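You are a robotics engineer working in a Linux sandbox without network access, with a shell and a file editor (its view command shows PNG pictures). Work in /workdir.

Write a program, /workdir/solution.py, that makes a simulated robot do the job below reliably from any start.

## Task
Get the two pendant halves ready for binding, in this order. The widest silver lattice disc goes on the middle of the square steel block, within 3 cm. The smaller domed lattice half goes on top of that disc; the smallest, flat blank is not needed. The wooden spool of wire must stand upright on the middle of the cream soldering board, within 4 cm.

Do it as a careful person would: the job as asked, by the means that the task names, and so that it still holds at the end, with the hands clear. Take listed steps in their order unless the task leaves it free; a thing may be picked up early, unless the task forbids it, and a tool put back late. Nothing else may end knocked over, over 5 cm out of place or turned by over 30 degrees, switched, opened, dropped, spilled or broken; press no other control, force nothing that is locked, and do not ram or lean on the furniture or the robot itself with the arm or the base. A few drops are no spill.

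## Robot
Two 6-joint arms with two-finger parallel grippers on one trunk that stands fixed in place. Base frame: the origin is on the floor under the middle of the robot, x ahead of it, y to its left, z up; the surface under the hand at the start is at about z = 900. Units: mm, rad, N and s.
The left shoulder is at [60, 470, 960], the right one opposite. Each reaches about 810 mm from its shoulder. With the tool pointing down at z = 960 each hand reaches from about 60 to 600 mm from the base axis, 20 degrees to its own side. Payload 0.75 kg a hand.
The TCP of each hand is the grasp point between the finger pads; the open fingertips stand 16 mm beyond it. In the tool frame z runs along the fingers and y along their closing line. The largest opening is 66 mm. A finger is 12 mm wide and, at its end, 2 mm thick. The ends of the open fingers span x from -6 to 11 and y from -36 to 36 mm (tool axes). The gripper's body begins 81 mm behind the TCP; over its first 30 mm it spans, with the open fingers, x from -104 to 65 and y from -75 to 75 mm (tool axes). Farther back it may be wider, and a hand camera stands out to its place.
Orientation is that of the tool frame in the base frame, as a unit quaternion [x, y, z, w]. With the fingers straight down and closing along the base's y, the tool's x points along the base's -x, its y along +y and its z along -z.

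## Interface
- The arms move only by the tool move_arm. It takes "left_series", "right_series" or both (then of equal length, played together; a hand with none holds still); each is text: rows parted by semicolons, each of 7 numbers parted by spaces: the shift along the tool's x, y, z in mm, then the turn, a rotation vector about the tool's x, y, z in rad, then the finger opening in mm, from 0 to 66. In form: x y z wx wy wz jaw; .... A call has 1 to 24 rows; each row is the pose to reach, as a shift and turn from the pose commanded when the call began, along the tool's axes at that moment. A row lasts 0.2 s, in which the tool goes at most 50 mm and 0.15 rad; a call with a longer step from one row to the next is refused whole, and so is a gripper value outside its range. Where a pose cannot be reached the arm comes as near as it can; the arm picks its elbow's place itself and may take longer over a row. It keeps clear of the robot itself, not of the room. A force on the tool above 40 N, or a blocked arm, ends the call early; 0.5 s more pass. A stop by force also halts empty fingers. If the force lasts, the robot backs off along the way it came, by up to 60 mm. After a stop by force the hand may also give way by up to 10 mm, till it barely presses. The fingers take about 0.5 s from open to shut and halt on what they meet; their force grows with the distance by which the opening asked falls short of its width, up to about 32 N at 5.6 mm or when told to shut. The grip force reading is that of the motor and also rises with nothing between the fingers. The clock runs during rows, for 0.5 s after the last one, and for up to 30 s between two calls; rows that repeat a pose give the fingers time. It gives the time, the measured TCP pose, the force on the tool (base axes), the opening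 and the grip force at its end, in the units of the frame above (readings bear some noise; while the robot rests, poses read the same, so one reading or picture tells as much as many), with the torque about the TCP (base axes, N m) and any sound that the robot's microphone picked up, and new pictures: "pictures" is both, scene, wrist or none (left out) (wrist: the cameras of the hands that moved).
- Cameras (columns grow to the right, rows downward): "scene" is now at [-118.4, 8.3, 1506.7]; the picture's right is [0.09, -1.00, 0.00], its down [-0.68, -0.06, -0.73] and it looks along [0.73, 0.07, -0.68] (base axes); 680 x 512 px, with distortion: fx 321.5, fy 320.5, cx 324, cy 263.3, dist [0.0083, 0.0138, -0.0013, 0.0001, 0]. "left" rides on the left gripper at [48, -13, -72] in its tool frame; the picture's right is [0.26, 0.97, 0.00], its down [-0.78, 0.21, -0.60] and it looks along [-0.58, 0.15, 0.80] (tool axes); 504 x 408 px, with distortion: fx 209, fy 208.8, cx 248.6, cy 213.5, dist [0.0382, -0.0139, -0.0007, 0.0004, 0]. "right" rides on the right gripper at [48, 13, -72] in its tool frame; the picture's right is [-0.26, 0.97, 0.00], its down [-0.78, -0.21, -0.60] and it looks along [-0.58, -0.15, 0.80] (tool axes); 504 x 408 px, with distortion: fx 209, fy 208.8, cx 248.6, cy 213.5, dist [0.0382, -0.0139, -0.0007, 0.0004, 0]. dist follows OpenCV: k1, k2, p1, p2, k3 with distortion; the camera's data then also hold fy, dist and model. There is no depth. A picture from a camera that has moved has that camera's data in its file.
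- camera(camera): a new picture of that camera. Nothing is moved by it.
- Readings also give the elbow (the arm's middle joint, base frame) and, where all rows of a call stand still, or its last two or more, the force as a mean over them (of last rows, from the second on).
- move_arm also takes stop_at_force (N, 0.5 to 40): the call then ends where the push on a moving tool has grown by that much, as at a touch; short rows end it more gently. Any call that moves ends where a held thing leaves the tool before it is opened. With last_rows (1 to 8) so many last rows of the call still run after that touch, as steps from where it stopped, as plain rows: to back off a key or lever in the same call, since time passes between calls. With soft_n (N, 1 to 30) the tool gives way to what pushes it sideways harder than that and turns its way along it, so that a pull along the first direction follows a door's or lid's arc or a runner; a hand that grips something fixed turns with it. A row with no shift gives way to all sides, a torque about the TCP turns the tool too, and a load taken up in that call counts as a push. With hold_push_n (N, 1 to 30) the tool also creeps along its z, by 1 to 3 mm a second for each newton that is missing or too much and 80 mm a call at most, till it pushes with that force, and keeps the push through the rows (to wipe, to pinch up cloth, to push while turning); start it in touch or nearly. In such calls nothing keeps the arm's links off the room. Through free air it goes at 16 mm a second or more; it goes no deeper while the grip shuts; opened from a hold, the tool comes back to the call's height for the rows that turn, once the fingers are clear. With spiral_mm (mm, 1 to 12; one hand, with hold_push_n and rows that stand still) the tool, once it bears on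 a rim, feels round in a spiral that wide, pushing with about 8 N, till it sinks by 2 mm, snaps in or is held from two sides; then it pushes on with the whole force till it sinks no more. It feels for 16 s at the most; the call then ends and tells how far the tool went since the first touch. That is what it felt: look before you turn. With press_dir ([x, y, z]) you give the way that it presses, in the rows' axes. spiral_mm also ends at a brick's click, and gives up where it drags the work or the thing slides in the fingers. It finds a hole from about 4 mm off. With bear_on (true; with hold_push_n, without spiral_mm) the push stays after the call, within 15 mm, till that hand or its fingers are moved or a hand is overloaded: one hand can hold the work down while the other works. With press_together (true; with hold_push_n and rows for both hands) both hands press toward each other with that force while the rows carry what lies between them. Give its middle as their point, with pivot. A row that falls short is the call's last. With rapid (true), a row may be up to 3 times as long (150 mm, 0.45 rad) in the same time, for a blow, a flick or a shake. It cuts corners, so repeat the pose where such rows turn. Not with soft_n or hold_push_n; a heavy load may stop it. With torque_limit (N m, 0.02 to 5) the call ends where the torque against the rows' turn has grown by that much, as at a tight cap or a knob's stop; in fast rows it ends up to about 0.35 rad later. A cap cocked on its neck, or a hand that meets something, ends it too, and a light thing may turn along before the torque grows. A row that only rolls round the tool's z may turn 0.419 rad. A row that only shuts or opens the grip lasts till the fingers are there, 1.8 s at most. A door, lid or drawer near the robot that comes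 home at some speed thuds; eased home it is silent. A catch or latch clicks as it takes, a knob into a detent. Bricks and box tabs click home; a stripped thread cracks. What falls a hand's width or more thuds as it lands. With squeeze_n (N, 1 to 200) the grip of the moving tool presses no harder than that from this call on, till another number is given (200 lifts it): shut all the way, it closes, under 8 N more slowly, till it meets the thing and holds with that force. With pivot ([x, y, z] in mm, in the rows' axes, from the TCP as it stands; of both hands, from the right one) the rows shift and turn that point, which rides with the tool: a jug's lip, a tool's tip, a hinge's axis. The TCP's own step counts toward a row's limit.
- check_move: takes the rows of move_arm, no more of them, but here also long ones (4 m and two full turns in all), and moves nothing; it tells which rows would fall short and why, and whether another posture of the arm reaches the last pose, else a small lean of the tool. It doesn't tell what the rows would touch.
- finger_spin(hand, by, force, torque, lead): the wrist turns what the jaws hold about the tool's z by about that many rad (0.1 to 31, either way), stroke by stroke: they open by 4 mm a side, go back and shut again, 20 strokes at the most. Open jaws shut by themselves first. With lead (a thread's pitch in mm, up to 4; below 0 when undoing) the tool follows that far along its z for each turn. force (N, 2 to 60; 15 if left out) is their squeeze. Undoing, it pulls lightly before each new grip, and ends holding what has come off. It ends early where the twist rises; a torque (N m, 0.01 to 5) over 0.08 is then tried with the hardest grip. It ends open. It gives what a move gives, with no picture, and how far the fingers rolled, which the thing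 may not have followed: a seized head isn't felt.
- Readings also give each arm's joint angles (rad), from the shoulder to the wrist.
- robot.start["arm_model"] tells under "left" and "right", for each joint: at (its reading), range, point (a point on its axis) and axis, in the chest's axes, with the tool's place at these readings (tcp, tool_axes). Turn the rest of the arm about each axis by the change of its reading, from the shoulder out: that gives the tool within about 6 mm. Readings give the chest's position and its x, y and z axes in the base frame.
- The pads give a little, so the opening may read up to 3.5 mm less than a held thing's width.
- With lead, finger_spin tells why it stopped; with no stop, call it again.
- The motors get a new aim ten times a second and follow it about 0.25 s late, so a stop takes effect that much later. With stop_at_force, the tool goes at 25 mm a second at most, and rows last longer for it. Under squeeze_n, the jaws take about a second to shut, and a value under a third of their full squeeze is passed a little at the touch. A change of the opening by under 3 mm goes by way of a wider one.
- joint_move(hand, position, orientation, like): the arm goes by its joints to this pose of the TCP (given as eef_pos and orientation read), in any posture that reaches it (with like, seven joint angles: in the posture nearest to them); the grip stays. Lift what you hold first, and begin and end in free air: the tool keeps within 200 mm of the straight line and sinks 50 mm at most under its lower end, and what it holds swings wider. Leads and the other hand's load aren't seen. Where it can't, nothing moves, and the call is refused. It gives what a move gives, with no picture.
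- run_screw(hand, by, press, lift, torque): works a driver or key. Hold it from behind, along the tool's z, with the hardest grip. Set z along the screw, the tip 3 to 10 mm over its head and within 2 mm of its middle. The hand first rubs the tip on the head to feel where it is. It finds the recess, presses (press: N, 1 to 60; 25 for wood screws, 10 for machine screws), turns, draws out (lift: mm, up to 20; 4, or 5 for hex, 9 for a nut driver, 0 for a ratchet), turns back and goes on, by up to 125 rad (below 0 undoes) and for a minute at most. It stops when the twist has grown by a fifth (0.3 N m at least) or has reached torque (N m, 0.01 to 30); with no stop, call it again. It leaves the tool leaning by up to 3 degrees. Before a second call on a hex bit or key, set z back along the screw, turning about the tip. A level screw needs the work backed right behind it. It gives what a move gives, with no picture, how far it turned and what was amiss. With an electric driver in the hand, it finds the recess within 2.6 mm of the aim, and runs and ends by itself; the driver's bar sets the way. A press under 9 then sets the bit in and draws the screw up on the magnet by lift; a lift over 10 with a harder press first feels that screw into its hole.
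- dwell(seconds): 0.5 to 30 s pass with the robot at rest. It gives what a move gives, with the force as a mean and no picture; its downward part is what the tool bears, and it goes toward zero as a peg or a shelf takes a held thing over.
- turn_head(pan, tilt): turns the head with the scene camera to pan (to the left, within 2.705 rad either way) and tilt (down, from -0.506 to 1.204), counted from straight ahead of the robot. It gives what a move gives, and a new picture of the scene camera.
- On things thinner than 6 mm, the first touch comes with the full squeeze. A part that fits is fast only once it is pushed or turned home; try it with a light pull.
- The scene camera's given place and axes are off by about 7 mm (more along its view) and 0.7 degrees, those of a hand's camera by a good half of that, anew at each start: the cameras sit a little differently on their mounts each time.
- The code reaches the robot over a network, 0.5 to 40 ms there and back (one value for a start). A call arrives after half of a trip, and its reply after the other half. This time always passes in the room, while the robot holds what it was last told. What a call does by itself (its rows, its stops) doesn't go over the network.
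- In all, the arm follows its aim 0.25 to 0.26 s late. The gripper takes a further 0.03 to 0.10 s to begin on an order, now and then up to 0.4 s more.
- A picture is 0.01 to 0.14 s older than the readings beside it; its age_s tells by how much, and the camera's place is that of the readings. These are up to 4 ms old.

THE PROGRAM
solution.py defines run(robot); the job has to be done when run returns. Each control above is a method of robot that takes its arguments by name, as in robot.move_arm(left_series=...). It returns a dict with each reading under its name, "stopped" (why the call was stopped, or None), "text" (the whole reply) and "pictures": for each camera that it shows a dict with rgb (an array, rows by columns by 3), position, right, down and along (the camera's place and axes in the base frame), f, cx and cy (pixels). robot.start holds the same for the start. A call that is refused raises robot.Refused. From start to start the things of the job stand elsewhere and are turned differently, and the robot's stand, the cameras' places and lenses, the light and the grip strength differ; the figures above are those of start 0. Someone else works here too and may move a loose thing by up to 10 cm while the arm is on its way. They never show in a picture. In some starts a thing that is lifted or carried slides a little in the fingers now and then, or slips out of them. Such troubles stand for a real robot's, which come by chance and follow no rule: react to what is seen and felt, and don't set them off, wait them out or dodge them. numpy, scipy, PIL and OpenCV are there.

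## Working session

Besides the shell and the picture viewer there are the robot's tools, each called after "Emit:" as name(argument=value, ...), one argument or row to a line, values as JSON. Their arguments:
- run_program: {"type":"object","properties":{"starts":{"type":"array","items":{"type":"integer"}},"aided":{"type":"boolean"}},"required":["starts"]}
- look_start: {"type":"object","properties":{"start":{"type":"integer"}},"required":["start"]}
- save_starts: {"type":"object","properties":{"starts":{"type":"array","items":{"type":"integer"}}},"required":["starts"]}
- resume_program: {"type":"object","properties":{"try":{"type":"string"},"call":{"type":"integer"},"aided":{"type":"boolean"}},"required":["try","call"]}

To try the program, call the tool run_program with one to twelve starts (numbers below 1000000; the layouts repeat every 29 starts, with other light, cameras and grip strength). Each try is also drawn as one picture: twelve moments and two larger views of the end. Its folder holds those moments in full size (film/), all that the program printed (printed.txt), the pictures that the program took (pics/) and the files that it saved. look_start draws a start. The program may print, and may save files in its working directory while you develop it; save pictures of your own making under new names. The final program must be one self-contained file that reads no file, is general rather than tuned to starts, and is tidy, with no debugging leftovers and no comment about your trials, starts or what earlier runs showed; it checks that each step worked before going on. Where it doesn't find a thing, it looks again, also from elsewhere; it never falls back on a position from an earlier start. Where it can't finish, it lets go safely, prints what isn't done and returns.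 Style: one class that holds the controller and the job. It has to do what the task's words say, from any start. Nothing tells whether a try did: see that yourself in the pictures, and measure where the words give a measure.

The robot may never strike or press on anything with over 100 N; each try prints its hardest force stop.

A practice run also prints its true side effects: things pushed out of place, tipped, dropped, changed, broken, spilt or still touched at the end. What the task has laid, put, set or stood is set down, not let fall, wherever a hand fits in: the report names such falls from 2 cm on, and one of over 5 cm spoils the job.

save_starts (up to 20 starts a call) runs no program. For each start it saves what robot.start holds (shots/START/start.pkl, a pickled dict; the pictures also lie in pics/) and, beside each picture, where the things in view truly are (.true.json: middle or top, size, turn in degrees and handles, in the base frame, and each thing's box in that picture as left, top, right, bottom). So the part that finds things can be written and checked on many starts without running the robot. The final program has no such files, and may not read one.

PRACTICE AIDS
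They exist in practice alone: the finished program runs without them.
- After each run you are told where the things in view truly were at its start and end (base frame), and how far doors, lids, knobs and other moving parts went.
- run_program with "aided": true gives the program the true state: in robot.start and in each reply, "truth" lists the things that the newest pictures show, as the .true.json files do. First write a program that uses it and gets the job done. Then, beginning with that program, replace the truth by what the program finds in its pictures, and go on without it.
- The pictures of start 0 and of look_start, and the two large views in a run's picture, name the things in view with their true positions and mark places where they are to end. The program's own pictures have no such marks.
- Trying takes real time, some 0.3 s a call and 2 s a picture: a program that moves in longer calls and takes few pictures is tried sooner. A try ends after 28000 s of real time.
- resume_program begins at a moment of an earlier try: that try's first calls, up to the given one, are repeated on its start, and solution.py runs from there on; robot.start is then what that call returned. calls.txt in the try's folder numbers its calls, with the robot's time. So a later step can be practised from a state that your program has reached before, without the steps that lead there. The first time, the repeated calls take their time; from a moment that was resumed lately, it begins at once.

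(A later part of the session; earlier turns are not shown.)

Emit:
run_program(
  starts=[112,113,114,115,116,117,118,119,120,121,122,123],
)

```text
start 112: the program ran to its end; ended at 199 s after 141 calls; force stops 0; side effects: none; picture: runs/017_start112/film.png
truly, at the start (base frame, mm): part-formed pendant half middle [469.0, 105.0, 902.0], turned 93.0 degrees; steel bench block top [587.0, 90.0, 920.0], turned 154.0 degrees; finished pendant half middle [332.0, 92.0, 904.0], turned -179.0 degrees; binding wire spool middle [583.0, -88.0, 925.0], turned 138.0 degrees; soldering board top [370.0, -131.0, 914.0], turned -159.0 degrees; soldering board middle [370.0, -131.0, 907.0], turned -157.0 degrees; smallest ball punch middle [610.0, 724.0, 950.0], turned -90.0 degrees; slim ball punch middle [610.0, 672.0, 951.0], turned -90.0 degrees; smaller ball punch middle [610.0, 620.0, 952.0], turned -90.0 degrees; punch rack middle [610.0, 620.0, 920.0], turned -90.0 degrees; small ball punch middle [610.0, 568.0, 953.0], turned -90.0 degrees; medium ball punch middle [610.0, 516.0, 955.0], turned -90.0 degrees; silver ring middle [593.0, -230.0, 906.0], turned -90.0 degrees; silver ring middle [585.0, -254.0, 906.0], turned -90.0 degrees; parts dish middle [605.0, -247.0, 909.0], turned -90.0 degrees; silver ring middle [617.0, -230.0, 906.0], turned -90.0 degrees
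truly, at the end (base frame, mm): part-formed pendant half middle [588.0, 88.0, 922.0], turned 110.0 degrees; steel bench block top [587.0, 90.0, 920.0], turned 154.0 degrees; finished pendant half middle [586.0, 88.0, 926.0], turned -159.0 degrees; binding wire spool middle [371.0, -132.0, 939.0], turned 152.0 degrees; soldering board top [370.0, -131.0, 914.0], turned -159.0 degrees; smallest ball punch middle [610.0, 724.0, 950.0], turned -90.0 degrees; slim ball punch middle [610.0, 672.0, 951.0], turned -90.0 degrees; smaller ball punch middle [610.0, 620.0, 952.0], turned -90.0 degrees
truly, parts that move: chain-nose pliers handle turns from 0 (shut) to 28 (open) degrees: 0 at the start, 0 to 0 on the way, 0 at the end; spark button slides from 0 (shut) to 5 (open) mm: -0 at the start, -0 to -0 on the way, -0 at the end; gas knob turns from 0 (shut) to 90 (open) degrees: 0 at the start, 0 to 0 on the way, 0 at the end
Trouble: looking for the disc at [348.  92.] showed dome.
The disc is 3 mm from the middle of the block.
The dome is 2 mm from the middle of the block.
The spool is 1 mm from the middle of the board.
The job is done.

start 113: the program ran to its end; ended at 162 s after 106 calls; force stops 0; side effects: none; picture: runs/017_start113/film.png
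truly, at the start (base frame, mm): part-formed pendant half middle [385.0, 296.0, 902.0], turned 103.0 degrees; steel bench block top [536.0, 179.0, 920.0], turned -56.0 degrees; finished pendant half middle [332.0, 99.0, 904.0], turned 53.0 degrees; binding wire spool middle [605.0, -66.0, 925.0], turned -41.0 degrees; soldering board top [301.0, -183.0, 914.0], turned -82.0 degrees; soldering board middle [301.0, -183.0, 907.0], turned -80.0 degrees; steel bench block middle [536.0, 179.0, 910.0], turned -50.0 degrees; medium doming die middle [560.0, 320.0, 926.0], turned -90.0 degrees; silver ring middle [502.0, -263.0, 906.0], turned -90.0 degrees; parts dish middle [490.0, -280.0, 909.0], turned -90.0 degrees; hand file middle [565.0, -275.0, 911.0], turned -86.0 degrees; pendant blank middle [500.0, -390.0, 901.0], turned -90.0 degrees; medium ball punch middle [560.0, 516.0, 955.0], turned -90.0 degrees
truly, at the end (base frame, mm): part-formed pendant half middle [537.0, 177.0, 922.0], turned 90.0 degrees; steel bench block top [536.0, 179.0, 920.0], turned -56.0 degrees; finished pendant half middle [537.0, 176.0, 926.0], turned 75.0 degrees; binding wire spool middle [305.0, -179.0, 939.0], turned -23.0 degrees; soldering board top [301.0, -183.0, 914.0], turned -82.0 degrees; gas knob middle [495.0, -510.0, 1056.0], turned to 0.0 degrees (shut 0.0, open 90.0); nail brush middle [512.0, -750.0, 917.0], turned -90.0 degrees; spark button middle [486.0, -484.0, 1025.0], slid to -0.0 (shut 0.0, open 5.0); smallest ball punch middle [560.0, 724.0, 950.0], turned -90.0 degrees; butane torch middle [501.0, -526.0, 972.0], turned -70.0 degrees; slim ball punch middle [560.0, 672.0, 951.0], turned -90.0 degrees; smaller ball punch middle [560.0, 620.0, 952.0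], turned -90.0 degrees; small ball punch middle [560.0, 568.0, 953.0], turned -90.0 degrees; punch rack middle [560.0, 620.0, 920.0], turned -90.0 degrees; medium ball punch middle [560.0, 516.0, 955.0], turned -90.0 degrees
truly, parts that move: gas knob turns from 0 (shut) to 90 (open) degrees: 0 at the start, 0 to 0 on the way, 0 at the end; spark button slides from 0 (shut) to 5 (open) mm: -0 at the start, -0 to -0 on the way, -0 at the end; chain-nose pliers handle turns from 0 (shut) to 28 (open) degrees: 0 at the start, 0 to 0 on the way, 0 at the end
The disc is 1 mm from the middle of the block.
The dome is 2 mm from the middle of the block.
The spool is 6 mm from the middle of the board.
The job is done.

start 114: the program ran to its end; ended at 172 s after 111 calls; force stops 0; side effects: none; picture: runs/017_start114/film.png
truly, at the start (base frame, mm): part-formed pendant half middle [368.0, 298.0, 902.0], turned 170.0 degrees; steel bench block top [517.0, 162.0, 920.0], turned -101.0 degrees; finished pendant half middle [267.0, 83.0, 904.0], turned 149.0 degrees; binding wire spool middle [564.0, 43.0, 925.0], turned -61.0 degrees; soldering board top [363.0, -75.0, 914.0], turned -65.0 degrees; soldering board middle [363.0, -75.0, 907.0], turned -63.0 degrees; steel bench block middle [517.0, 162.0, 910.0], turned -95.0 degrees; medium doming die middle [560.0, 320.0, 926.0], turned -90.0 degrees; parts dish middle [511.0, -280.0, 909.0], turned -90.0 degrees; hand file middle [586.0, -275.0, 911.0], turned -86.0 degrees; medium ball punch middle [560.0, 516.0, 955.0], turned -90.0 degrees
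truly, at the end (base frame, mm): part-formed pendant half middle [517.0, 160.0, 922.0], turned 168.0 degrees; steel bench block top [517.0, 162.0, 920.0], turned -100.0 degrees; finished pendant half middle [518.0, 160.0, 926.0], turned 177.0 degrees; binding wire spool middle [371.0, -94.0, 939.0], turned -74.0 degrees; soldering board top [363.0, -75.0, 914.0], turned -65.0 degrees; nail brush middle [512.0, -750.0, 917.0], turned -90.0 degrees; gas knob middle [516.0, -510.0, 1056.0], turned to 0.0 degrees (shut 0.0, open 90.0); smallest ball punch middle [560.0, 724.0, 950.0], turned -90.0 degrees; slim ball punch middle [560.0, 672.0, 951.0], turned -90.0 degrees; spark button middle [507.0, -484.0, 1025.0], slid to -0.0 (shut 0.0, open 5.0); smaller ball punch middle [560.0, 620.0, 952.0], turned -90.0 degrees; butane torch middle [522.0, -526.0, 972.0], turned -70.0 degrees; small ball punch middle [560.0, 568.0, 953.0], turned -90.0 degrees; punch rack middle [560.0, 620.0, 920.0], turned -90.0 degrees; medium ball punch middle [560.0, 516.0, 955.0], turned -90.0 degrees
truly, parts that move: gas knob turns from 0 (shut) to 90 (open) degrees: 0 at the start, 0 to 0 on the way, 0 at the end; spark button slides from 0 (shut) to 5 (open) mm: -0 at the start, -0 to -0 on the way, -0 at the end; chain-nose pliers handle turns from 0 (shut) to 28 (open) degrees: 0 at the start, 0 to 0 on the way, 0 at the end
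Trouble: the disc is no longer under the hand.
The disc is 2 mm from the middle of the block.
The dome is 2 mm from the middle of the block.
The spool is 17 mm from the middle of the board.
The job is done.

start 115: the program ran to its end; ended at 162 s after 106 calls; force stops 0; side effects: none; picture: runs/017_start115/film.png
truly, at the start (base frame, mm): part-formed pendant half middle [434.0, 67.0, 902.0], turned 10.0 degrees; steel bench block top [535.0, -12.0, 920.0], turned -15.0 degrees; finished pendant half middle [258.0, 19.0, 904.0], turned -16.0 degrees; binding wire spool middle [547.0, -150.0, 925.0], turned -89.0 degrees; soldering board top [338.0, -195.0, 914.0], turned 6.0 degrees; soldering board middle [338.0, -195.0, 907.0], turned 8.0 degrees; steel bench block middle [535.0, -12.0, 910.0], turned -9.0 degrees; silver ring middle [543.0, -346.0, 906.0], turned -90.0 degrees; silver ring middle [535.0, -370.0, 906.0], turned -90.0 degrees; parts dish middle [555.0, -363.0, 909.0], turned -90.0 degrees; silver ring middle [567.0, -346.0, 906.0], turned -90.0 degrees; silver ring middle [555.0, -384.0, 906.0], turned -90.0 degrees; silver ring middle [575.0, -370.0, 906.0], turned -90.0 degrees; medium doming die middle [560.0, 270.0, 926.0], turned -90.0 degrees; hand file middle [630.0, -358.0, 911.0], turned -86.0 degrees; pendant blank middle [565.0, -473.0, 901.0], turned -90.0 degrees
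truly, at the end (base frame, mm): part-formed pendant half middle [534.0, -12.0, 922.0], turned 0.0 degrees; steel bench block top [535.0, -12.0, 920.0], turned -15.0 degrees; finished pendant half middle [533.0, -13.0, 926.0], turned -54.0 degrees; binding wire spool middle [337.0, -192.0, 939.0], turned -77.0 degrees; soldering board top [338.0, -195.0, 914.0], turned 6.0 degrees; nail brush middle [512.0, -800.0, 917.0], turned -90.0 degrees; gas knob middle [560.0, -593.0, 1056.0], turned to 0.0 degrees (shut 0.0, open 90.0); spark button middle [551.0, -568.0, 1025.0], slid to -0.0 (shut 0.0, open 5.0); smallest ball punch middle [560.0, 674.0, 950.0], turned -90.0 degrees; slim ball punch middle [560.0, 622.0, 951.0], turned -90.0 degrees; butane torch middle [566.0, -609.0, 972.0], turned -70.0 degrees; smaller ball punch middle [560.0, 570.0, 952.0], turned -90.0 degrees; punch rack middle [560.0, 570.0, 920.0], turned -90.0 degrees; small ball punch middle [560.0, 518.0, 953.0], turned -90.0 degrees
truly, parts that move: gas knob turns from 0 (shut) to 90 (open) degrees: 0 at the start, 0 to 0 on the way, 0 at the end; spark button slides from 0 (shut) to 5 (open) mm: -0 at the start, -0 to -0 on the way, -0 at the end; chain-nose pliers handle turns from 0 (shut) to 28 (open) degrees: 0 at the start, 0 to 0 on the way, 0 at the end
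The disc is 3 mm from the middle of the block.
The dome is 8 mm from the middle of the block.
The spool is 3 mm from the middle of the board.
The job is done.

start 116: the program ran to its end; ended at 186 s after 123 calls; force stops 0; side effects: none; picture: runs/017_start116/film.png
truly, at the start (base frame, mm): part-formed pendant half middle [461.0, 305.0, 902.0], turned 46.0 degrees; steel bench block top [600.0, 221.0, 920.0], turned 63.0 degrees; finished pendant half middle [325.0, 286.0, 904.0], turned 131.0 degrees; binding wire spool middle [679.0, 56.0, 925.0], turned -179.0 degrees; soldering board top [400.0, 82.0, 914.0], turned -11.0 degrees; soldering board middle [400.0, 82.0, 907.0], turned -9.0 degrees; silver ring middle [593.0, -140.0, 906.0], turned -90.0 degrees; silver ring middle [585.0, -164.0, 906.0], turned -90.0 degrees; parts dish middle [605.0, -157.0, 909.0], turned -90.0 degrees; silver ring middle [617.0, -140.0, 906.0], turned -90.0 degrees; silver ring middle [605.0, -178.0, 906.0], turned -90.0 degrees; medium doming die middle [610.0, 370.0, 926.0], turned -90.0 degrees; steel bench block middle [600.0, 221.0, 910.0], turned 69.0 degrees; silver ring middle [625.0, -164.0, 906.0], turned -90.0 degrees; hand file middle [680.0, -152.0, 911.0], turned -86.0 degrees; pendant blank middle [615.0, -267.0, 901.0], turned -90.0 degrees
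truly, at the end (base frame, mm): part-formed pendant half middle [597.0, 221.0, 922.0], turned 43.0 degrees; steel bench block top [600.0, 221.0, 920.0], turned 63.0 degrees; finished pendant half middle [598.0, 221.0, 926.0], turned 144.0 degrees; binding wire spool middle [397.0, 65.0, 939.0], turned 121.0 degrees; soldering board top [400.0, 82.0, 914.0], turned -11.0 degrees; nail brush middle [562.0, -700.0, 917.0], turned -90.0 degrees; slim ball punch middle [610.0, 722.0, 951.0], turned -90.0 degrees; smaller ball punch middle [610.0, 670.0, 952.0], turned -90.0 degrees; smallest ball punch middle [610.0, 774.0, 950.0], turned -90.0 degrees; small ball punch middle [610.0, 618.0, 953.0], turned -90.0 degrees; punch rack middle [610.0, 670.0, 920.0], turned -90.0 degrees
truly, parts that move: chain-nose pliers handle turns from 0 (shut) to 28 (open) degrees: 0 at the start, 0 to 0 on the way, 0 at the end
The disc is 1 mm from the middle of the block.
Trouble: looking for the dome at [336. 296.] showed nothing.
The dome is 8 mm from the middle of the block.
The spool is 18 mm from the middle of the board.
The job is done.

start 117: the program ran to its end; ended at 193 s after 127 calls; force stops 0; side effects: none; picture: runs/017_start117/film.png
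truly, at the start (base frame, mm): part-formed pendant half middle [295.0, 302.0, 902.0], turned -1.0 degrees; steel bench block top [486.0, 123.0, 920.0], turned -176.0 degrees; finished pendant half middle [317.0, 102.0, 904.0], turned 85.0 degrees; binding wire spool middle [585.0, 31.0, 925.0], turned -177.0 degrees; soldering board top [371.0, -62.0, 914.0], turned -38.0 degrees; soldering board middle [371.0, -62.0, 907.0], turned -36.0 degrees; steel bench block middle [486.0, 123.0, 910.0], turned -170.0 degrees; medium doming die middle [560.0, 320.0, 926.0], turned -90.0 degrees; silver ring middle [482.0, -263.0, 906.0], turned -90.0 degrees; silver ring middle [474.0, -287.0, 906.0], turned -90.0 degrees; silver ring middle [506.0, -263.0, 906.0], turned -90.0 degrees; parts dish middle [494.0, -280.0, 909.0], turned -90.0 degrees; medium ball punch middle [560.0, 516.0, 955.0], turned -90.0 degrees; silver ring middle [494.0, -301.0, 906.0], turned -90.0 degrees; hand file middle [569.0, -275.0, 911.0], turned -86.0 degrees; silver ring middle [514.0, -286.0, 906.0], turned -90.0 degrees
truly, at the end (base frame, mm): part-formed pendant half middle [489.0, 121.0, 922.0], turned -12.0 degrees; steel bench block top [486.0, 123.0, 920.0], turned -176.0 degrees; finished pendant half middle [489.0, 119.0, 926.0], turned 103.0 degrees; binding wire spool middle [379.0, -65.0, 939.0], turned 153.0 degrees; soldering board top [371.0, -62.0, 914.0], turned -38.0 degrees; nail brush middle [512.0, -750.0, 917.0], turned -90.0 degrees; gas knob middle [499.0, -510.0, 1056.0], turned to 0.0 degrees (shut 0.0, open 90.0); spark button middle [490.0, -484.0, 1025.0], slid to -0.0 (shut 0.0, open 5.0); smallest ball punch middle [560.0, 724.0, 950.0], turned -90.0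 degrees; slim ball punch middle [560.0, 672.0, 951.0], turned -90.0 degrees; butane torch middle [505.0, -526.0, 972.0], turned -70.0 degrees; smaller ball punch middle [560.0, 620.0, 952.0], turned -90.0 degrees; small ball punch middle [560.0, 568.0, 953.0], turned -90.0 degrees; punch rack middle [560.0, 620.0, 920.0], turned -90.0 degrees; medium ball punch middle [560.0, 516.0, 955.0], turned -90.0 degrees
truly, parts that move: gas knob turns from 0 (shut) to 90 (open) degrees: 0 at the start, 0 to 0 on the way, 0 at the end; spark button slides from 0 (shut) to 5 (open) mm: -0 at the start, -0 to -0 on the way, -0 at the end; chain-nose pliers handle turns from 0 (shut) to 28 (open) degrees: 0 at the start, 0 to 0 on the way, 0 at the end
The disc is 2 mm from the middle of the block.
The dome is 1 mm from the middle of the block.
Trouble: stopped in row 3 (left hand): the held thing left the tool; the commanded pose is now the measured one.
The spool is 8 mm from the middle of the board.
The job is done.

start 118: the program ran to its end; ended at 160 s after 107 calls; force stops 0; side effects: none; picture: runs/017_start118/film.png
truly, at the start (base frame, mm): part-formed pendant half middle [451.0, 289.0, 902.0], turned -116.0 degrees; steel bench block top [638.0, 107.0, 920.0], turned -34.0 degrees; finished pendant half middle [308.0, 41.0, 904.0], turned 92.0 degrees; binding wire spool middle [537.0, 12.0, 925.0], turned -71.0 degrees; soldering board top [370.0, -103.0, 914.0], turned -65.0 degrees; soldering board middle [370.0, -103.0, 907.0], turned -63.0 degrees; medium doming die middle [560.0, 320.0, 926.0], turned -90.0 degrees; steel bench block middle [638.0, 107.0, 910.0], turned -28.0 degrees; silver ring middle [580.0, -263.0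, 906.0], turned -90.0 degrees; silver ring middle [572.0, -287.0, 906.0], turned -90.0 degrees; parts dish middle [592.0, -280.0, 909.0], turned -90.0 degrees; silver ring middle [604.0, -263.0, 906.0], turned -90.0 degrees; silver ring middle [592.0, -301.0, 906.0], turned -90.0 degrees; silver ring middle [612.0, -286.0, 906.0], turned -90.0 degrees; medium ball punch middle [560.0, 516.0, 955.0], turned -90.0 degrees
truly, at the end (base frame, mm): part-formed pendant half middle [641.0, 107.0, 922.0], turned -109.0 degrees; steel bench block top [638.0, 107.0, 920.0], turned -34.0 degrees; finished pendant half middle [642.0, 107.0, 926.0], turned 117.0 degrees; binding wire spool middle [372.0, -102.0, 939.0], turned -89.0 degrees; soldering board top [370.0, -103.0, 914.0], turned -65.0 degrees; nail brush middle [512.0, -750.0, 917.0], turned -90.0 degrees; smallest ball punch middle [560.0, 724.0, 950.0], turned -90.0 degrees; slim ball punch middle [560.0, 672.0, 951.0], turned -90.0 degrees; smaller ball punch middle [560.0, 620.0, 952.0], turned -90.0 degrees; small ball punch middle [560.0, 568.0, 953.0], turned -90.0 degrees; punch rack middle [560.0, 620.0, 920.0], turned -90.0 degrees; medium ball punch middle [560.0, 516.0, 955.0], turned -90.0 degrees; gas knob middle [597.0, -510.0, 1056.0], turned to 0.0 degrees (shut 0.0, open 90.0)
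truly, parts that move: gas knob turns from 0 (shut) to 90 (open) degrees: 0 at the start, 0 to 0 on the way, 0 at the end; chain-nose pliers handle turns from 0 (shut) to 28 (open) degrees: 0 at the start, 0 to 0 on the way, 0 at the end
The disc is 3 mm from the middle of the block.
The dome is 3 mm from the middle of the block.
The spool is 6 mm from the middle of the board.
The job is done.

start 119: the program ran to its end; ended at 178 s after 116 calls; force stops 0; side effects: none; picture: runs/017_start119/film.png
truly, at the start (base frame, mm): part-formed pendant half middle [357.0, 235.0, 902.0], turned -152.0 degrees; steel bench block top [491.0, 194.0, 920.0], turned 81.0 degrees; finished pendant half middle [394.0, 85.0, 904.0], turned -83.0 degrees; binding wire spool middle [634.0, 77.0, 925.0], turned 116.0 degrees; soldering board top [327.0, -112.0, 914.0], turned -156.0 degrees; soldering board middle [327.0, -112.0, 907.0], turned -154.0 degrees; steel bench block middle [491.0, 194.0, 910.0], turned 87.0 degrees; medium doming die middle [560.0, 320.0, 926.0], turned -90.0 degrees; silver ring middle [543.0, -227.0, 906.0], turned -90.0 degrees; silver ring middle [535.0, -251.0, 906.0], turned -90.0 degrees; parts dish middle [555.0, -244.0, 909.0], turned -90.0 degrees; silver ring middle [567.0, -227.0, 906.0], turned -90.0 degrees; silver ring middle [555.0, -265.0, 906.0], turned -90.0 degrees; silver ring middle [575.0, -251.0, 906.0], turned -90.0 degrees; hand file middle [630.0, -239.0, 911.0], turned -86.0 degrees; pendant blank middle [565.0, -354.0, 901.0], turned -90.0 degrees
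truly, at the end (base frame, mm): part-formed pendant half middle [492.0, 191.0, 922.0], turned -146.0 degrees; steel bench block top [491.0, 194.0, 920.0], turned 81.0 degrees; finished pendant half middle [492.0, 191.0, 926.0], turned -66.0 degrees; binding wire spool middle [329.0, -126.0, 939.0], turned 75.0 degrees; soldering board top [327.0, -112.0, 914.0], turned -156.0 degrees; nail brush middle [512.0, -750.0, 917.0], turned -90.0 degrees; smallest ball punch middle [560.0, 724.0, 950.0], turned -90.0 degrees; slim ball punch middle [560.0, 672.0, 951.0], turned -90.0 degrees; smaller ball punch middle [560.0, 620.0, 952.0], turned -90.0 degrees; small ball punch middle [560.0, 568.0, 953.0], turned -90.0 degrees; punch rack middle [560.0, 620.0, 920.0], turned -90.0 degrees; gas knob middle [560.0, -474.0, 1056.0], turned to 0.0 degrees (shut 0.0, open 90.0); medium ball punch middle [560.0, 516.0, 955.0], turned -90.0 degrees; spark button middle [551.0, -449.0, 1025.0], slid to -0.0 (shut 0.0, open 5.0)
truly, parts that move: gas knob turns from 0 (shut) to 90 (open) degrees: 0 at the start, 0 to 0 on the way, 0 at the end; spark button slides from 0 (shut) to 5 (open) mm: -0 at the start, -0 to -0 on the way, -0 at the end; chain-nose pliers handle turns from 0 (shut) to 28 (open) degrees: 0 at the start, 0 to 0 on the way, 0 at the end
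The disc is 2 mm from the middle of the block.
The dome is 3 mm from the middle of the block.
Trouble: looking for the spool at [632.  84.] showed nothing.
The spool is 10 mm from the middle of the board.
The job is done.

start 120: the program ran to its end; ended at 159 s after 108 calls; force stops 0; side effects: none; picture: runs/017_start120/film.png
truly, at the start (base frame, mm): part-formed pendant half middle [377.0, 209.0, 902.0], turned -39.0 degrees; steel bench block top [512.0, 194.0, 920.0], turned -139.0 degrees; finished pendant half middle [280.0, 58.0, 904.0], turned -30.0 degrees; binding wire spool middle [611.0, -61.0, 925.0], turned 179.0 degrees; soldering board top [332.0, -167.0, 914.0], turned -2.0 degrees; soldering board middle [332.0, -167.0, 907.0], turned 0.0 degrees; steel bench block middle [512.0, 194.0, 910.0], turned -133.0 degrees; medium doming die middle [560.0, 320.0, 926.0], turned -90.0 degrees; silver ring middle [543.0, -295.0, 906.0], turned -90.0 degrees; silver ring middle [535.0, -319.0, 906.0], turned -90.0 degrees; silver ring middle [567.0, -295.0, 906.0], turned -90.0 degrees; parts dish middle [555.0, -312.0, 909.0], turned -90.0 degrees; silver ring middle [555.0, -333.0, 906.0], turned -90.0 degrees; silver ring middle [575.0, -319.0, 906.0], turned -90.0 degrees; hand file middle [630.0, -307.0, 911.0], turned -86.0 degrees; medium ball punch middle [560.0, 516.0, 955.0], turned -90.0 degrees
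truly, at the end (base frame, mm): part-formed pendant half middle [516.0, 191.0, 922.0], turned -23.0 degrees; steel bench block top [512.0, 194.0, 920.0], turned -139.0 degrees; finished pendant half middle [519.0, 187.0, 927.0], turned 0.0 degrees; binding wire spool middle [335.0, -162.0, 939.0], turned -171.0 degrees; soldering board top [332.0, -167.0, 914.0], turned -2.0 degrees; nail brush middle [512.0, -750.0, 917.0], turned -90.0 degrees; gas knob middle [560.0, -542.0, 1056.0], turned to 0.0 degrees (shut 0.0, open 90.0); smallest ball punch middle [560.0, 724.0, 950.0], turned -90.0 degrees; slim ball punch middle [560.0, 672.0, 951.0], turned -90.0 degrees; spark button middle [551.0, -517.0, 1025.0], slid to -0.0 (shut 0.0, open 5.0); smaller ball punch middle [560.0, 620.0, 952.0], turned -90.0 degrees; butane torch middle [566.0, -558.0, 972.0], turned -70.0 degrees; small ball punch middle [560.0, 568.0, 953.0], turned -90.0 degrees; punch rack middle [560.0, 620.0, 920.0], turned -90.0 degrees; medium ball punch middle [560.0, 516.0, 955.0], turned -90.0 degrees
truly, parts that move: gas knob turns from 0 (shut) to 90 (open) degrees: 0 at the start, 0 to 0 on the way, 0 at the end; spark button slides from 0 (shut) to 5 (open) mm: -0 at the start, -0 to -0 on the way, -0 at the end; chain-nose pliers handle turns from 0 (shut) to 28 (open) degrees: 0 at the start, 0 to 0 on the way, 0 at the end
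The disc is 4 mm from the middle of the block.
The dome is 11 mm from the middle of the block.
The spool is 5 mm from the middle of the board.
The job is done.

start 121: the program ran to its end; ended at 161 s after 112 calls; force stops 0; side effects: none; picture: runs/017_start121/film.png
truly, at the start (base frame, mm): part-formed pendant half middle [290.0, 210.0, 902.0], turned 89.0 degrees; steel bench block top [525.0, 55.0, 920.0], turned -62.0 degrees; finished pendant half middle [363.0, -8.0, 904.0], turned -57.0 degrees; binding wire spool middle [535.0, -152.0, 925.0], turned 45.0 degrees; soldering board top [343.0, -154.0, 914.0], turned 116.0 degrees; soldering board middle [343.0, -154.0, 907.0], turned 118.0 degrees; steel bench block middle [525.0, 55.0, 910.0], turned -56.0 degrees; medium doming die middle [560.0, 220.0, 926.0], turned -90.0 degrees; silver ring middle [463.0, -363.0, 906.0], turned -90.0 degrees; silver ring middle [455.0, -387.0, 906.0], turned -90.0 degrees; silver ring middle [487.0, -363.0, 906.0], turned -90.0 degrees; parts dish middle [475.0, -380.0, 909.0], turned -90.0 degrees; hand file middle [550.0, -375.0, 911.0], turned -86.0 degrees; silver ring middle [495.0, -387.0, 906.0], turned -90.0 degrees
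truly, at the end (base frame, mm): part-formed pendant half middle [528.0, 55.0, 922.0], turned 103.0 degrees; steel bench block top [525.0, 55.0, 920.0], turned -62.0 degrees; finished pendant half middle [529.0, 54.0, 926.0], turned -43.0 degrees; binding wire spool middle [344.0, -155.0, 939.0], turned 63.0 degrees; soldering board top [343.0, -154.0, 914.0], turned 116.0 degrees; gas knob middle [480.0, -610.0, 1056.0], turned to 0.0 degrees (shut 0.0, open 90.0); spark button middle [471.0, -584.0, 1025.0], slid to -0.0 (shut 0.0, open 5.0); butane torch middle [486.0, -626.0, 972.0], turned -70.0 degrees; nail brush middle [512.0, -850.0, 917.0], turned -90.0 degrees; smallest ball punch middle [560.0, 624.0, 950.0], turned -90.0 degrees; slim ball punch middle [560.0, 572.0, 951.0], turned -90.0 degrees; pendant blank middle [485.0, -490.0, 901.0], turned -90.0 degrees; smaller ball punch middle [560.0, 520.0, 952.0], turned -90.0 degrees; burnt ring middle [580.0, -630.0, 902.0], turned -60.0 degrees; punch rack middle [560.0, 520.0, 920.0], turned -90.0 degrees
truly, parts that move: gas knob turns from 0 (shut) to 90 (open) degrees: 0 at the start, 0 to 0 on the way, 0 at the end; spark button slides from 0 (shut) to 5 (open) mm: -0 at the start, -0 to -0 on the way, -0 at the end; chain-nose pliers handle turns from 0 (shut) to 28 (open) degrees: 0 at the start, 0 to 0 on the way, 0 at the end
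The disc is 5 mm from the middle of the block.
The dome is 8 mm from the middle of the block.
The spool is 2 mm from the middle of the board.
The job is done.

start 122: the program ran to its end; ended at 173 s after 127 calls; force stops 0; side effects: none; picture: runs/017_start122/film.png
truly, at the start (base frame, mm): part-formed pendant half middle [393.0, 434.0, 902.0], turned 49.0 degrees; steel bench block top [603.0, 154.0, 920.0], turned -59.0 degrees; finished pendant half middle [282.0, 272.0, 904.0], turned 78.0 degrees; binding wire spool middle [485.0, 166.0, 925.0], turned -71.0 degrees; soldering board top [323.0, 1.0, 914.0], turned 59.0 degrees; gas knob middle [560.0, -371.0, 1056.0], turned to 0.0 degrees (shut 0.0, open 90.0); spark button middle [551.0, -345.0, 1025.0], slid to -0.0 (shut 0.0, open 5.0); butane torch middle [566.0, -387.0, 972.0], turned -70.0 degrees; medium doming die middle [560.0, 370.0, 926.0], turned -90.0 degrees; medium ball punch middle [560.0, 566.0, 955.0], turned -90.0 degrees; nail brush middle [512.0, -700.0, 917.0], turned -90.0 degrees; soldering board middle [323.0, 1.0, 907.0], turned 61.0 degrees; pendant blank middle [565.0, -251.0, 901.0], turned -90.0 degrees; steel bench block middle [603.0, 154.0, 910.0], turned -53.0 degrees; burnt ring middle [660.0, -391.0, 902.0], turned -60.0 degrees
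truly, at the end (base frame, mm): part-formed pendant half middle [604.0, 155.0, 922.0], turned 29.0 degrees; steel bench block top [603.0, 154.0, 920.0], turned -59.0 degrees; finished pendant half middle [606.0, 155.0, 926.0], turned 88.0 degrees; binding wire spool middle [325.0, -4.0, 939.0], turned -103.0 degrees; soldering board top [323.0, 1.0, 914.0], turned 59.0 degrees; nail brush middle [512.0, -700.0, 917.0], turned -90.0 degrees; slim ball punch middle [560.0, 722.0, 951.0], turned -90.0 degrees; smaller ball punch middle [560.0, 670.0, 952.0], turned -90.0 degrees; smallest ball punch middle [560.0, 774.0, 950.0], turned -90.0 degrees; small ball punch middle [560.0, 618.0, 953.0], turned -90.0 degrees; punch rack middle [560.0, 670.0, 920.0], turned -90.0 degrees; medium ball punch middle [560.0, 566.0, 955.0], turned -90.0 degrees
truly, parts that move: gas knob turns from 0 (shut) to 90 (open) degrees: 0 at the start, 0 to 0 on the way, 0 at the end; spark button slides from 0 (shut) to 5 (open) mm: -0 at the start, -0 to -0 on the way, -0 at the end; chain-nose pliers handle turns from 0 (shut) to 28 (open) degrees: 0 at the start, 0 to 0 on the way, 0 at the end
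The disc is 7 mm from the middle of the block.
The dome is 9 mm from the middle of the block.
The spool is 7 mm from the middle of the board.
The job is done.

start 123: the program ran to its end; ended at 366 s after 243 calls; force stops 2, the hardest at 40 N; side effects: none; picture: runs/017_start123/film.png
truly, at the start (base frame, mm): part-formed pendant half middle [465.0, 176.0, 902.0], turned -13.0 degrees; steel bench block top [604.0, 162.0, 920.0], turned -115.0 degrees; finished pendant half middle [373.0, 176.0, 904.0], turned 17.0 degrees; binding wire spool middle [636.0, 29.0, 925.0], turned 16.0 degrees; soldering board top [358.0, -80.0, 914.0], turned -23.0 degrees; soldering board middle [358.0, -80.0, 907.0], turned -21.0 degrees; medium doming die middle [610.0, 320.0, 926.0], turned -90.0 degrees; steel bench block middle [604.0, 162.0, 910.0], turned -109.0 degrees; silver ring middle [593.0, -232.0, 906.0], turned -90.0 degrees; medium ball punch middle [610.0, 516.0, 955.0], turned -90.0 degrees; silver ring middle [585.0, -256.0, 906.0], turned -90.0 degrees; parts dish middle [605.0, -249.0, 909.0], turned -90.0 degrees; silver ring middle [617.0, -232.0, 906.0], turned -90.0 degrees; silver ring middle [605.0, -270.0, 906.0], turned -90.0 degrees; silver ring middle [625.0, -255.0, 906.0], turned -90.0 degrees; small ball punch middle [610.0, 568.0, 953.0], turned -90.0 degrees
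truly, at the end (base frame, mm): part-formed pendant half middle [603.0, 162.0, 922.0], turned -11.0 degrees; steel bench block top [604.0, 162.0, 920.0], turned -115.0 degrees; finished pendant half middle [603.0, 161.0, 926.0], turned 31.0 degrees; binding wire spool middle [358.0, -84.0, 939.0], turned 72.0 degrees; soldering board top [358.0, -80.0, 914.0], turned -23.0 degrees; nail brush middle [562.0, -750.0, 917.0], turned -90.0 degrees; smallest ball punch middle [610.0, 724.0, 950.0], turned -90.0 degrees; slim ball punch middle [610.0, 672.0, 951.0], turned -90.0 degrees; smaller ball punch middle [610.0, 620.0, 952.0], turned -90.0 degrees
truly, parts that move: chain-nose pliers handle turns from 0 (shut) to 28 (open) degrees: 0 at the start, 0 to 0 on the way, 0 at the end
The disc is 3 mm from the middle of the block.
The dome is 4 mm from the middle of the block.
Trouble: stopped in row 8 (left hand): the force on the tool passed its limit at 40 N (the readings are from after the stop); the commanded pose is now the measured one.
Trouble: stopped in row 23 (left hand): the held thing left the tool; the commanded pose is now the measured one.
The spool is 4 mm from the middle of the board.
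The job is done.
```

```bash
cd /workdir && cp -r src src_v12 && cat brief.sh; grep -n "PRINT\|plan_grip\|plan_lying\|read_scene" runs/017_start123/debug.txt | cut -c1-220
```

```text
#!/bin/bash
# brief.sh run start from to
awk -v a=$3 -v b=$4 '{ if ($1 ~ /^[0-9]+$/) n=$1; if (n>=a && n<=b) print }' runs/$(printf %03d $1)_start$2/debug.txt | grep -v -e "park/" -e "picture" -e "tilt \[-\?0\. *-\?0\.\]" -e "tilt \[ 0\. -0\.\]" -e calibrate -e plan_carry | sed 's/  */ /g; s/\/follow//; s/\/nudge//; s/\.[0-9]\([], ]\)/\1/g; s/surround_//; s/\[ /[/g' | cut -c1-${5:-130}
5:   * read_scene S[654  50 900]+-2.4 Y[640  56 900]--1.5 Y[ 748 -308  900]--1.4 Y[ 750 -214  900]--1.4 L[394 204 900]+4.3 L[ 636 -342  900]+5.4 L[482 206 900]+3.5
6:   * plan_grip disc left cost - lean 0.50 head -0.56 -0.47
11:   * plan_grip disc left cost - lean 0.50 head -0.64 -0.53
52:PRINT The disc is 3 mm from the middle of the block.
56:   * read_scene S[656  50 900]+-2.5 Y[640  56 900]--1.6 Y[ 748 -304  900]--1.5 Y[ 748 -210  900]--1.4 L[394 202 900]+4.1 L[ 636 -342  900]+5.4 L[628 188 920]+4.6
57:   * plan_grip dome left cost - lean 0.50 head -0.68 -0.47
62:   * plan_grip dome left cost - lean 0.50 head -0.77 -0.53
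106:PRINT The dome is 4 mm from the middle of the block.
110:   * read_scene S[660  50 900]+-2.5 Y[640  56 900]--1.5 Y[ 746 -304  900]--1.5 Y[ 744 -218  900]--1.4 L[ 636 -342  900]+5.4 L[628 186 920]+4.7 L[658 206 920]-4.9
111:   * plan_grip spool left cost - lean 0.90 head -0.61 -1.04
116:   * plan_grip spool left cost - lean 0.90 head -0.66 -1.09
127:PRINT Trouble: stopped in row 8 (left hand): the force on the tool passed its limit at 40 N (the readings are from after the stop); the commanded pose is now the measured one.
152:   * read_scene S[660  50 900]+-2.4 Y[640  56 900]--1.5 Y[ 748 -304  900]--1.5 Y[ 748 -216  900]--1.4 L[ 636 -342  900]+5.4 L[628 186 920]+4.7 L[658 206 920]-4.9
153:   * plan_grip spool left cost - lean 0.90 head -0.61 -1.04
158:   * plan_grip spool left cost - lean 0.90 head -0.66 -1.09
168:PRINT Trouble: stopped in row 23 (left hand): the held thing left the tool; the commanded pose is now the measured one.
175:   * read_scene Y[550 -72 900]--1.7 Y[ 746 -304  900]--1.5 Y[ 746 -214  900]--1.4 L[ 636 -342  900]+5.4 L[628 186 920]+4.7 L[658 206 920]-4.9
176:   * plan_lying_grip left lean 0.95 head -0.67
181:   * plan_lying_grip left lean 0.95 head -0.67
232:   * read_scene Y[420 152 900]--1.8 Y[ 752 -304  900]--1.5 Y[ 744 -214  900]--1.4 L[ 636 -342  900]+5.4 L[458 166 900]+3.6 L[430 138 900]-3.3 L[628 186 920]+4.7 L[658 206 920]-4.9
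233:   * plan_lying_grip left lean 0.95 head -2.14
238:   * plan_lying_grip left lean 0.95 head -2.14
274:   * read_scene S[478 242 900]+-2.4 Y[ 748 -302  900]--1.4 Y[ 746 -214  900]--1.4 Y[460 244 900]--1.2 L[ 636 -342  900]+5.4 L[628 186 920]+4.6 L[658 206 920]-4.9
275:   * plan_grip spool left cost - lean 0.60 head -0.50 -1.04
279:   * plan_grip spool left cost - lean 0.60 head -0.57 -1.09
313:PRINT The spool is 4 mm from the middle of the board.
318:   * read_scene S[375 -68 914]+-2.2 Y[361 -64 914]--1.8 Y[ 752 -302  900]--1.4 Y[ 750 -214  900]--1.4 L[ 636 -342  900]+5.4 L[628 186 920]+4.6 L[658 206 920]-4.9
319:PRINT The job is done.
```

View /workdir/runs/017_start123/film.png

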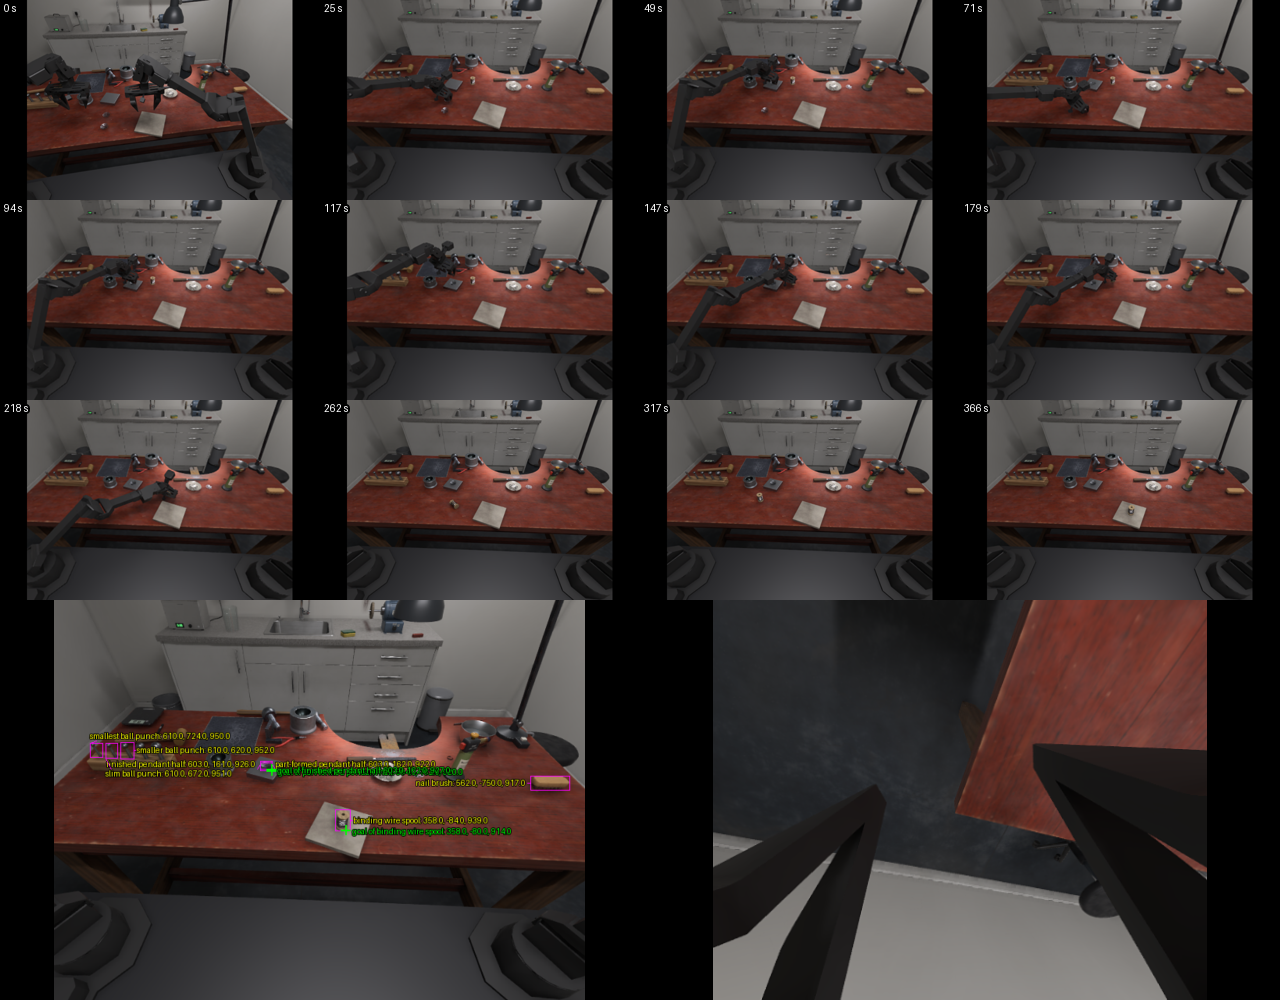

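```bash
cd /workdir && sed -n 110,172p runs/017_start123/debug.txt | sed 's/  */ /g' | cut -c1-170
```

```text
 * read_scene S[660 50 900]+-2.5 Y[640 56 900]--1.5 Y[ 746 -304 900]--1.5 Y[ 744 -218 900]--1.4 L[ 636 -342 900]+5.4 L[628 186 920]+4.7 L[658 206 920]-4.9
 * plan_grip spool left cost - lean 0.90 head -0.61 -1.04
 78 examine_spool/look_down_on/follow l [ 532.7 156.8 1042.2] F [-14.1, 11.2, -5.9] 66.0
 79 examine_spool/look_down_on/follow l [ 591.6 95.6 1017. ] F [-18.7, 13.3, -5.8] 66.0
 80 picture
 * find_spool [636.7 22.6 904.7] tilt [-1.1 -0.8] seen 0.74 score 2.56
 * plan_grip spool left cost - lean 0.90 head -0.66 -1.09
 81 examine_spool/follow l [608.3 44.7 983.4] F [2.3, -1.8, 5.7] 66.0
 82 picture
 * find_spool [635.3 24.4 904.4] tilt [-1.1 -1.3] seen 0.79 score 2.53
 83 surround_spool/reach/follow l [617.2 38.4 952.4] F [-18.6, 13.5, -0.4] 66.0
 84 surround_spool/reach/follow l [641.9 20.1 928.3] F [-25.5, 18.9, -2.1] 66.0
 85 grasp/set_jaw l [641.9 19.7 928.3] F [-5.8, 4.5, 3.6] 30.8
 * plan_carry top 964 first [641.9 19.7 950.5] mid [ 489.1 -112.3 950.4] end [316. -25.3 964.4]
 86 carry/reach/follow l [642.5 20. 951.8] F [-1.6, 3.1, -8.6] 30.8
 87 sight_goal/carry/follow l [544.6 -90.5 951. ] F [-20.5, 24.2, -5.3] 30.8
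 88 sight_goal/carry/follow l [543.2 -92.2 955.7] F [-19.2, 21.0, -4.6] 30.8
PRINT Trouble: stopped in row 8 (left hand): the force on the tool passed its limit at 40 N (the readings are from after the stop); the commanded pose is now the measured
 89 recover/set_jaw l [543.4 -92.1 955.9] F [-16.2, 18.9, -4.1] 30.8
 * plan_carry top 951 first [543.4 -92.1 950.6] mid [595.9 -32.3 950.5] end [641.9 20.1 950.3]
 90 carry/reach/follow l [544.2 -93. 953. ] F [4.0, -6.6, 5.1] 30.8
 91 put_back/carry/follow l [643.4 21.1 952.4] F [-17.6, 13.3, -0.3] 30.8
 92 put_back/sink/nudge l [643.6 20.7 948.6] F [6.6, -6.0, 5.6] 30.6
 93 put_back/sink/nudge l [643.5 20.8 942.3] F [9.1, -6.0, 4.7] 30.6
 94 put_back/sink/nudge l [642. 21.2 934.3] F [11.6, -7.8, 3.9] 30.6
 95 put_back/sink/nudge l [641.8 20.2 934.6] F [3.3, -2.4, 3.7] 30.6
 96 put_back/sink/nudge l [642. 20.1 932.1] F [4.8, -3.2, 4.5] 30.6
 97 put_back/sink/nudge l [642. 20.2 931.5] F [8.1, -5.9, 4.5] 30.6
 98 put_back/sink/nudge l [642.2 20.1 930.1] F [7.5, -5.1, 6.3] 30.6
 99 put_back/sink/nudge l [642.1 20. 929. ] F [7.4, -5.0, 5.6] 30.6
 100 put_back/sink/nudge l [642.5 19.6 928.6] F [9.5, -5.6, 5.9] 30.6
 101 put_back/sink/nudge l [642.6 19.7 928.6] F [1.5, 0.8, 4.8] 30.6
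 102 put_back/sink/nudge l [643. 18.6 928.1] F [20.1, -15.8, 9.1] 30.6
 103 put_back/sink/nudge l [643. 18.5 928.1] F [17.6, -13.7, 9.5] 30.6
 104 put_back/sink/nudge l [642.6 19.1 928. ] F [-7.8, 6.0, -0.6] 30.4
 105 put_back/release/set_jaw l [642.8 19.3 928. ] F [-6.4, 3.6, -2.5] 66.0
 106 release/reach/follow l [614.4 42.2 974.7] F [21.7, -17.3, 0.2] 66.0
 107 survey/park/follow l [ 613.7 44.1 1023.5] F [0.3, -1.1, -8.6] 66.0
 108 survey/park/follow l [ 282.5 628.5 1113.6] F [10.2, 7.7, 9.0] 66.0
 109 survey/park/follow l [ 213.2 717. 1110.9] F [-5.1, -9.6, -9.0] 66.0
 * find_slab [621.2 183.9 920. ] tilt [0. 0.] seen 1.00 score 0.54
 * find_slab [374. -63.8 914. ] tilt [0. 0.] seen 1.00 score 0.50
 * read_scene S[660 50 900]+-2.4 Y[640 56 900]--1.5 Y[ 748 -304 900]--1.5 Y[ 748 -216 900]--1.4 L[ 636 -342 900]+5.4 L[628 186 920]+4.7 L[658 206 920]-4.9
 * plan_grip spool left cost - lean 0.90 head -0.61 -1.04
 111 examine_spool/look_down_on/follow l [ 530.1 157.3 1044.1] F [-14.1, 11.4, -6.0] 66.0
 112 examine_spool/look_down_on/follow l [ 591.6 95.7 1020. ] F [-18.3, 13.5, -5.3] 66.0
 113 picture
 * find_spool [636.3 21.1 904.5] tilt [-1.3 -0.8] seen 0.74 score 2.56
 * plan_grip spool left cost - lean 0.90 head -0.66 -1.09
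 114 examine_spool/follow l [606.6 43.2 983.3] F [-1.5, 2.4, 5.7] 66.0
 115 picture
 * find_spool [634.8 22.8 904.2] tilt [-1. -1.3] seen 0.79 score 2.52
 116 surround_spool/reach/follow l [617. 36.9 957.1] F [-18.5, 13.8, -0.5] 66.0
 117 surround_spool/reach/follow l [640.7 18.1 931.9] F [-20.7, 16.8, -1.1] 66.0
 118 grasp/set_jaw l [640.9 17.8 931.6] F [-21.2, 17.8, 0.2] 30.8
 * plan_carry top 968 first [640.9 17.8 954.2] mid [482.9 -74.5 968. ] end [315.7 -26.8 967.9]
 119 carry/reach/follow l [640.3 18.8 955.1] F [4.2, -2.2, -8.7] 30.8
 120 sight_goal/carry/follow l [456.4 -74.2 979.6] F [-13.2, 15.8, -2.8] 0.0
PRINT Trouble: stopped in row 23 (left hand): the held thing left the tool; the commanded pose is now the measured one.
 121 recover/set_jaw l [457.6 -74.3 979.5] F [-12.1, 16.0, -3.1] 0.0
 122 survey/park/follow l [ 459.6 -75.2 1019.2] F [0.2, -0.7, -8.4] 0.0
 123 survey/park/follow l [ 302.2 601.9 1116.7] F [12.0, 5.9, 6.8] 66.0
 124 survey/park/follow l [ 213.2 714. 1113.7] F [-5.9, -10.1, -9.9] 66.0
```

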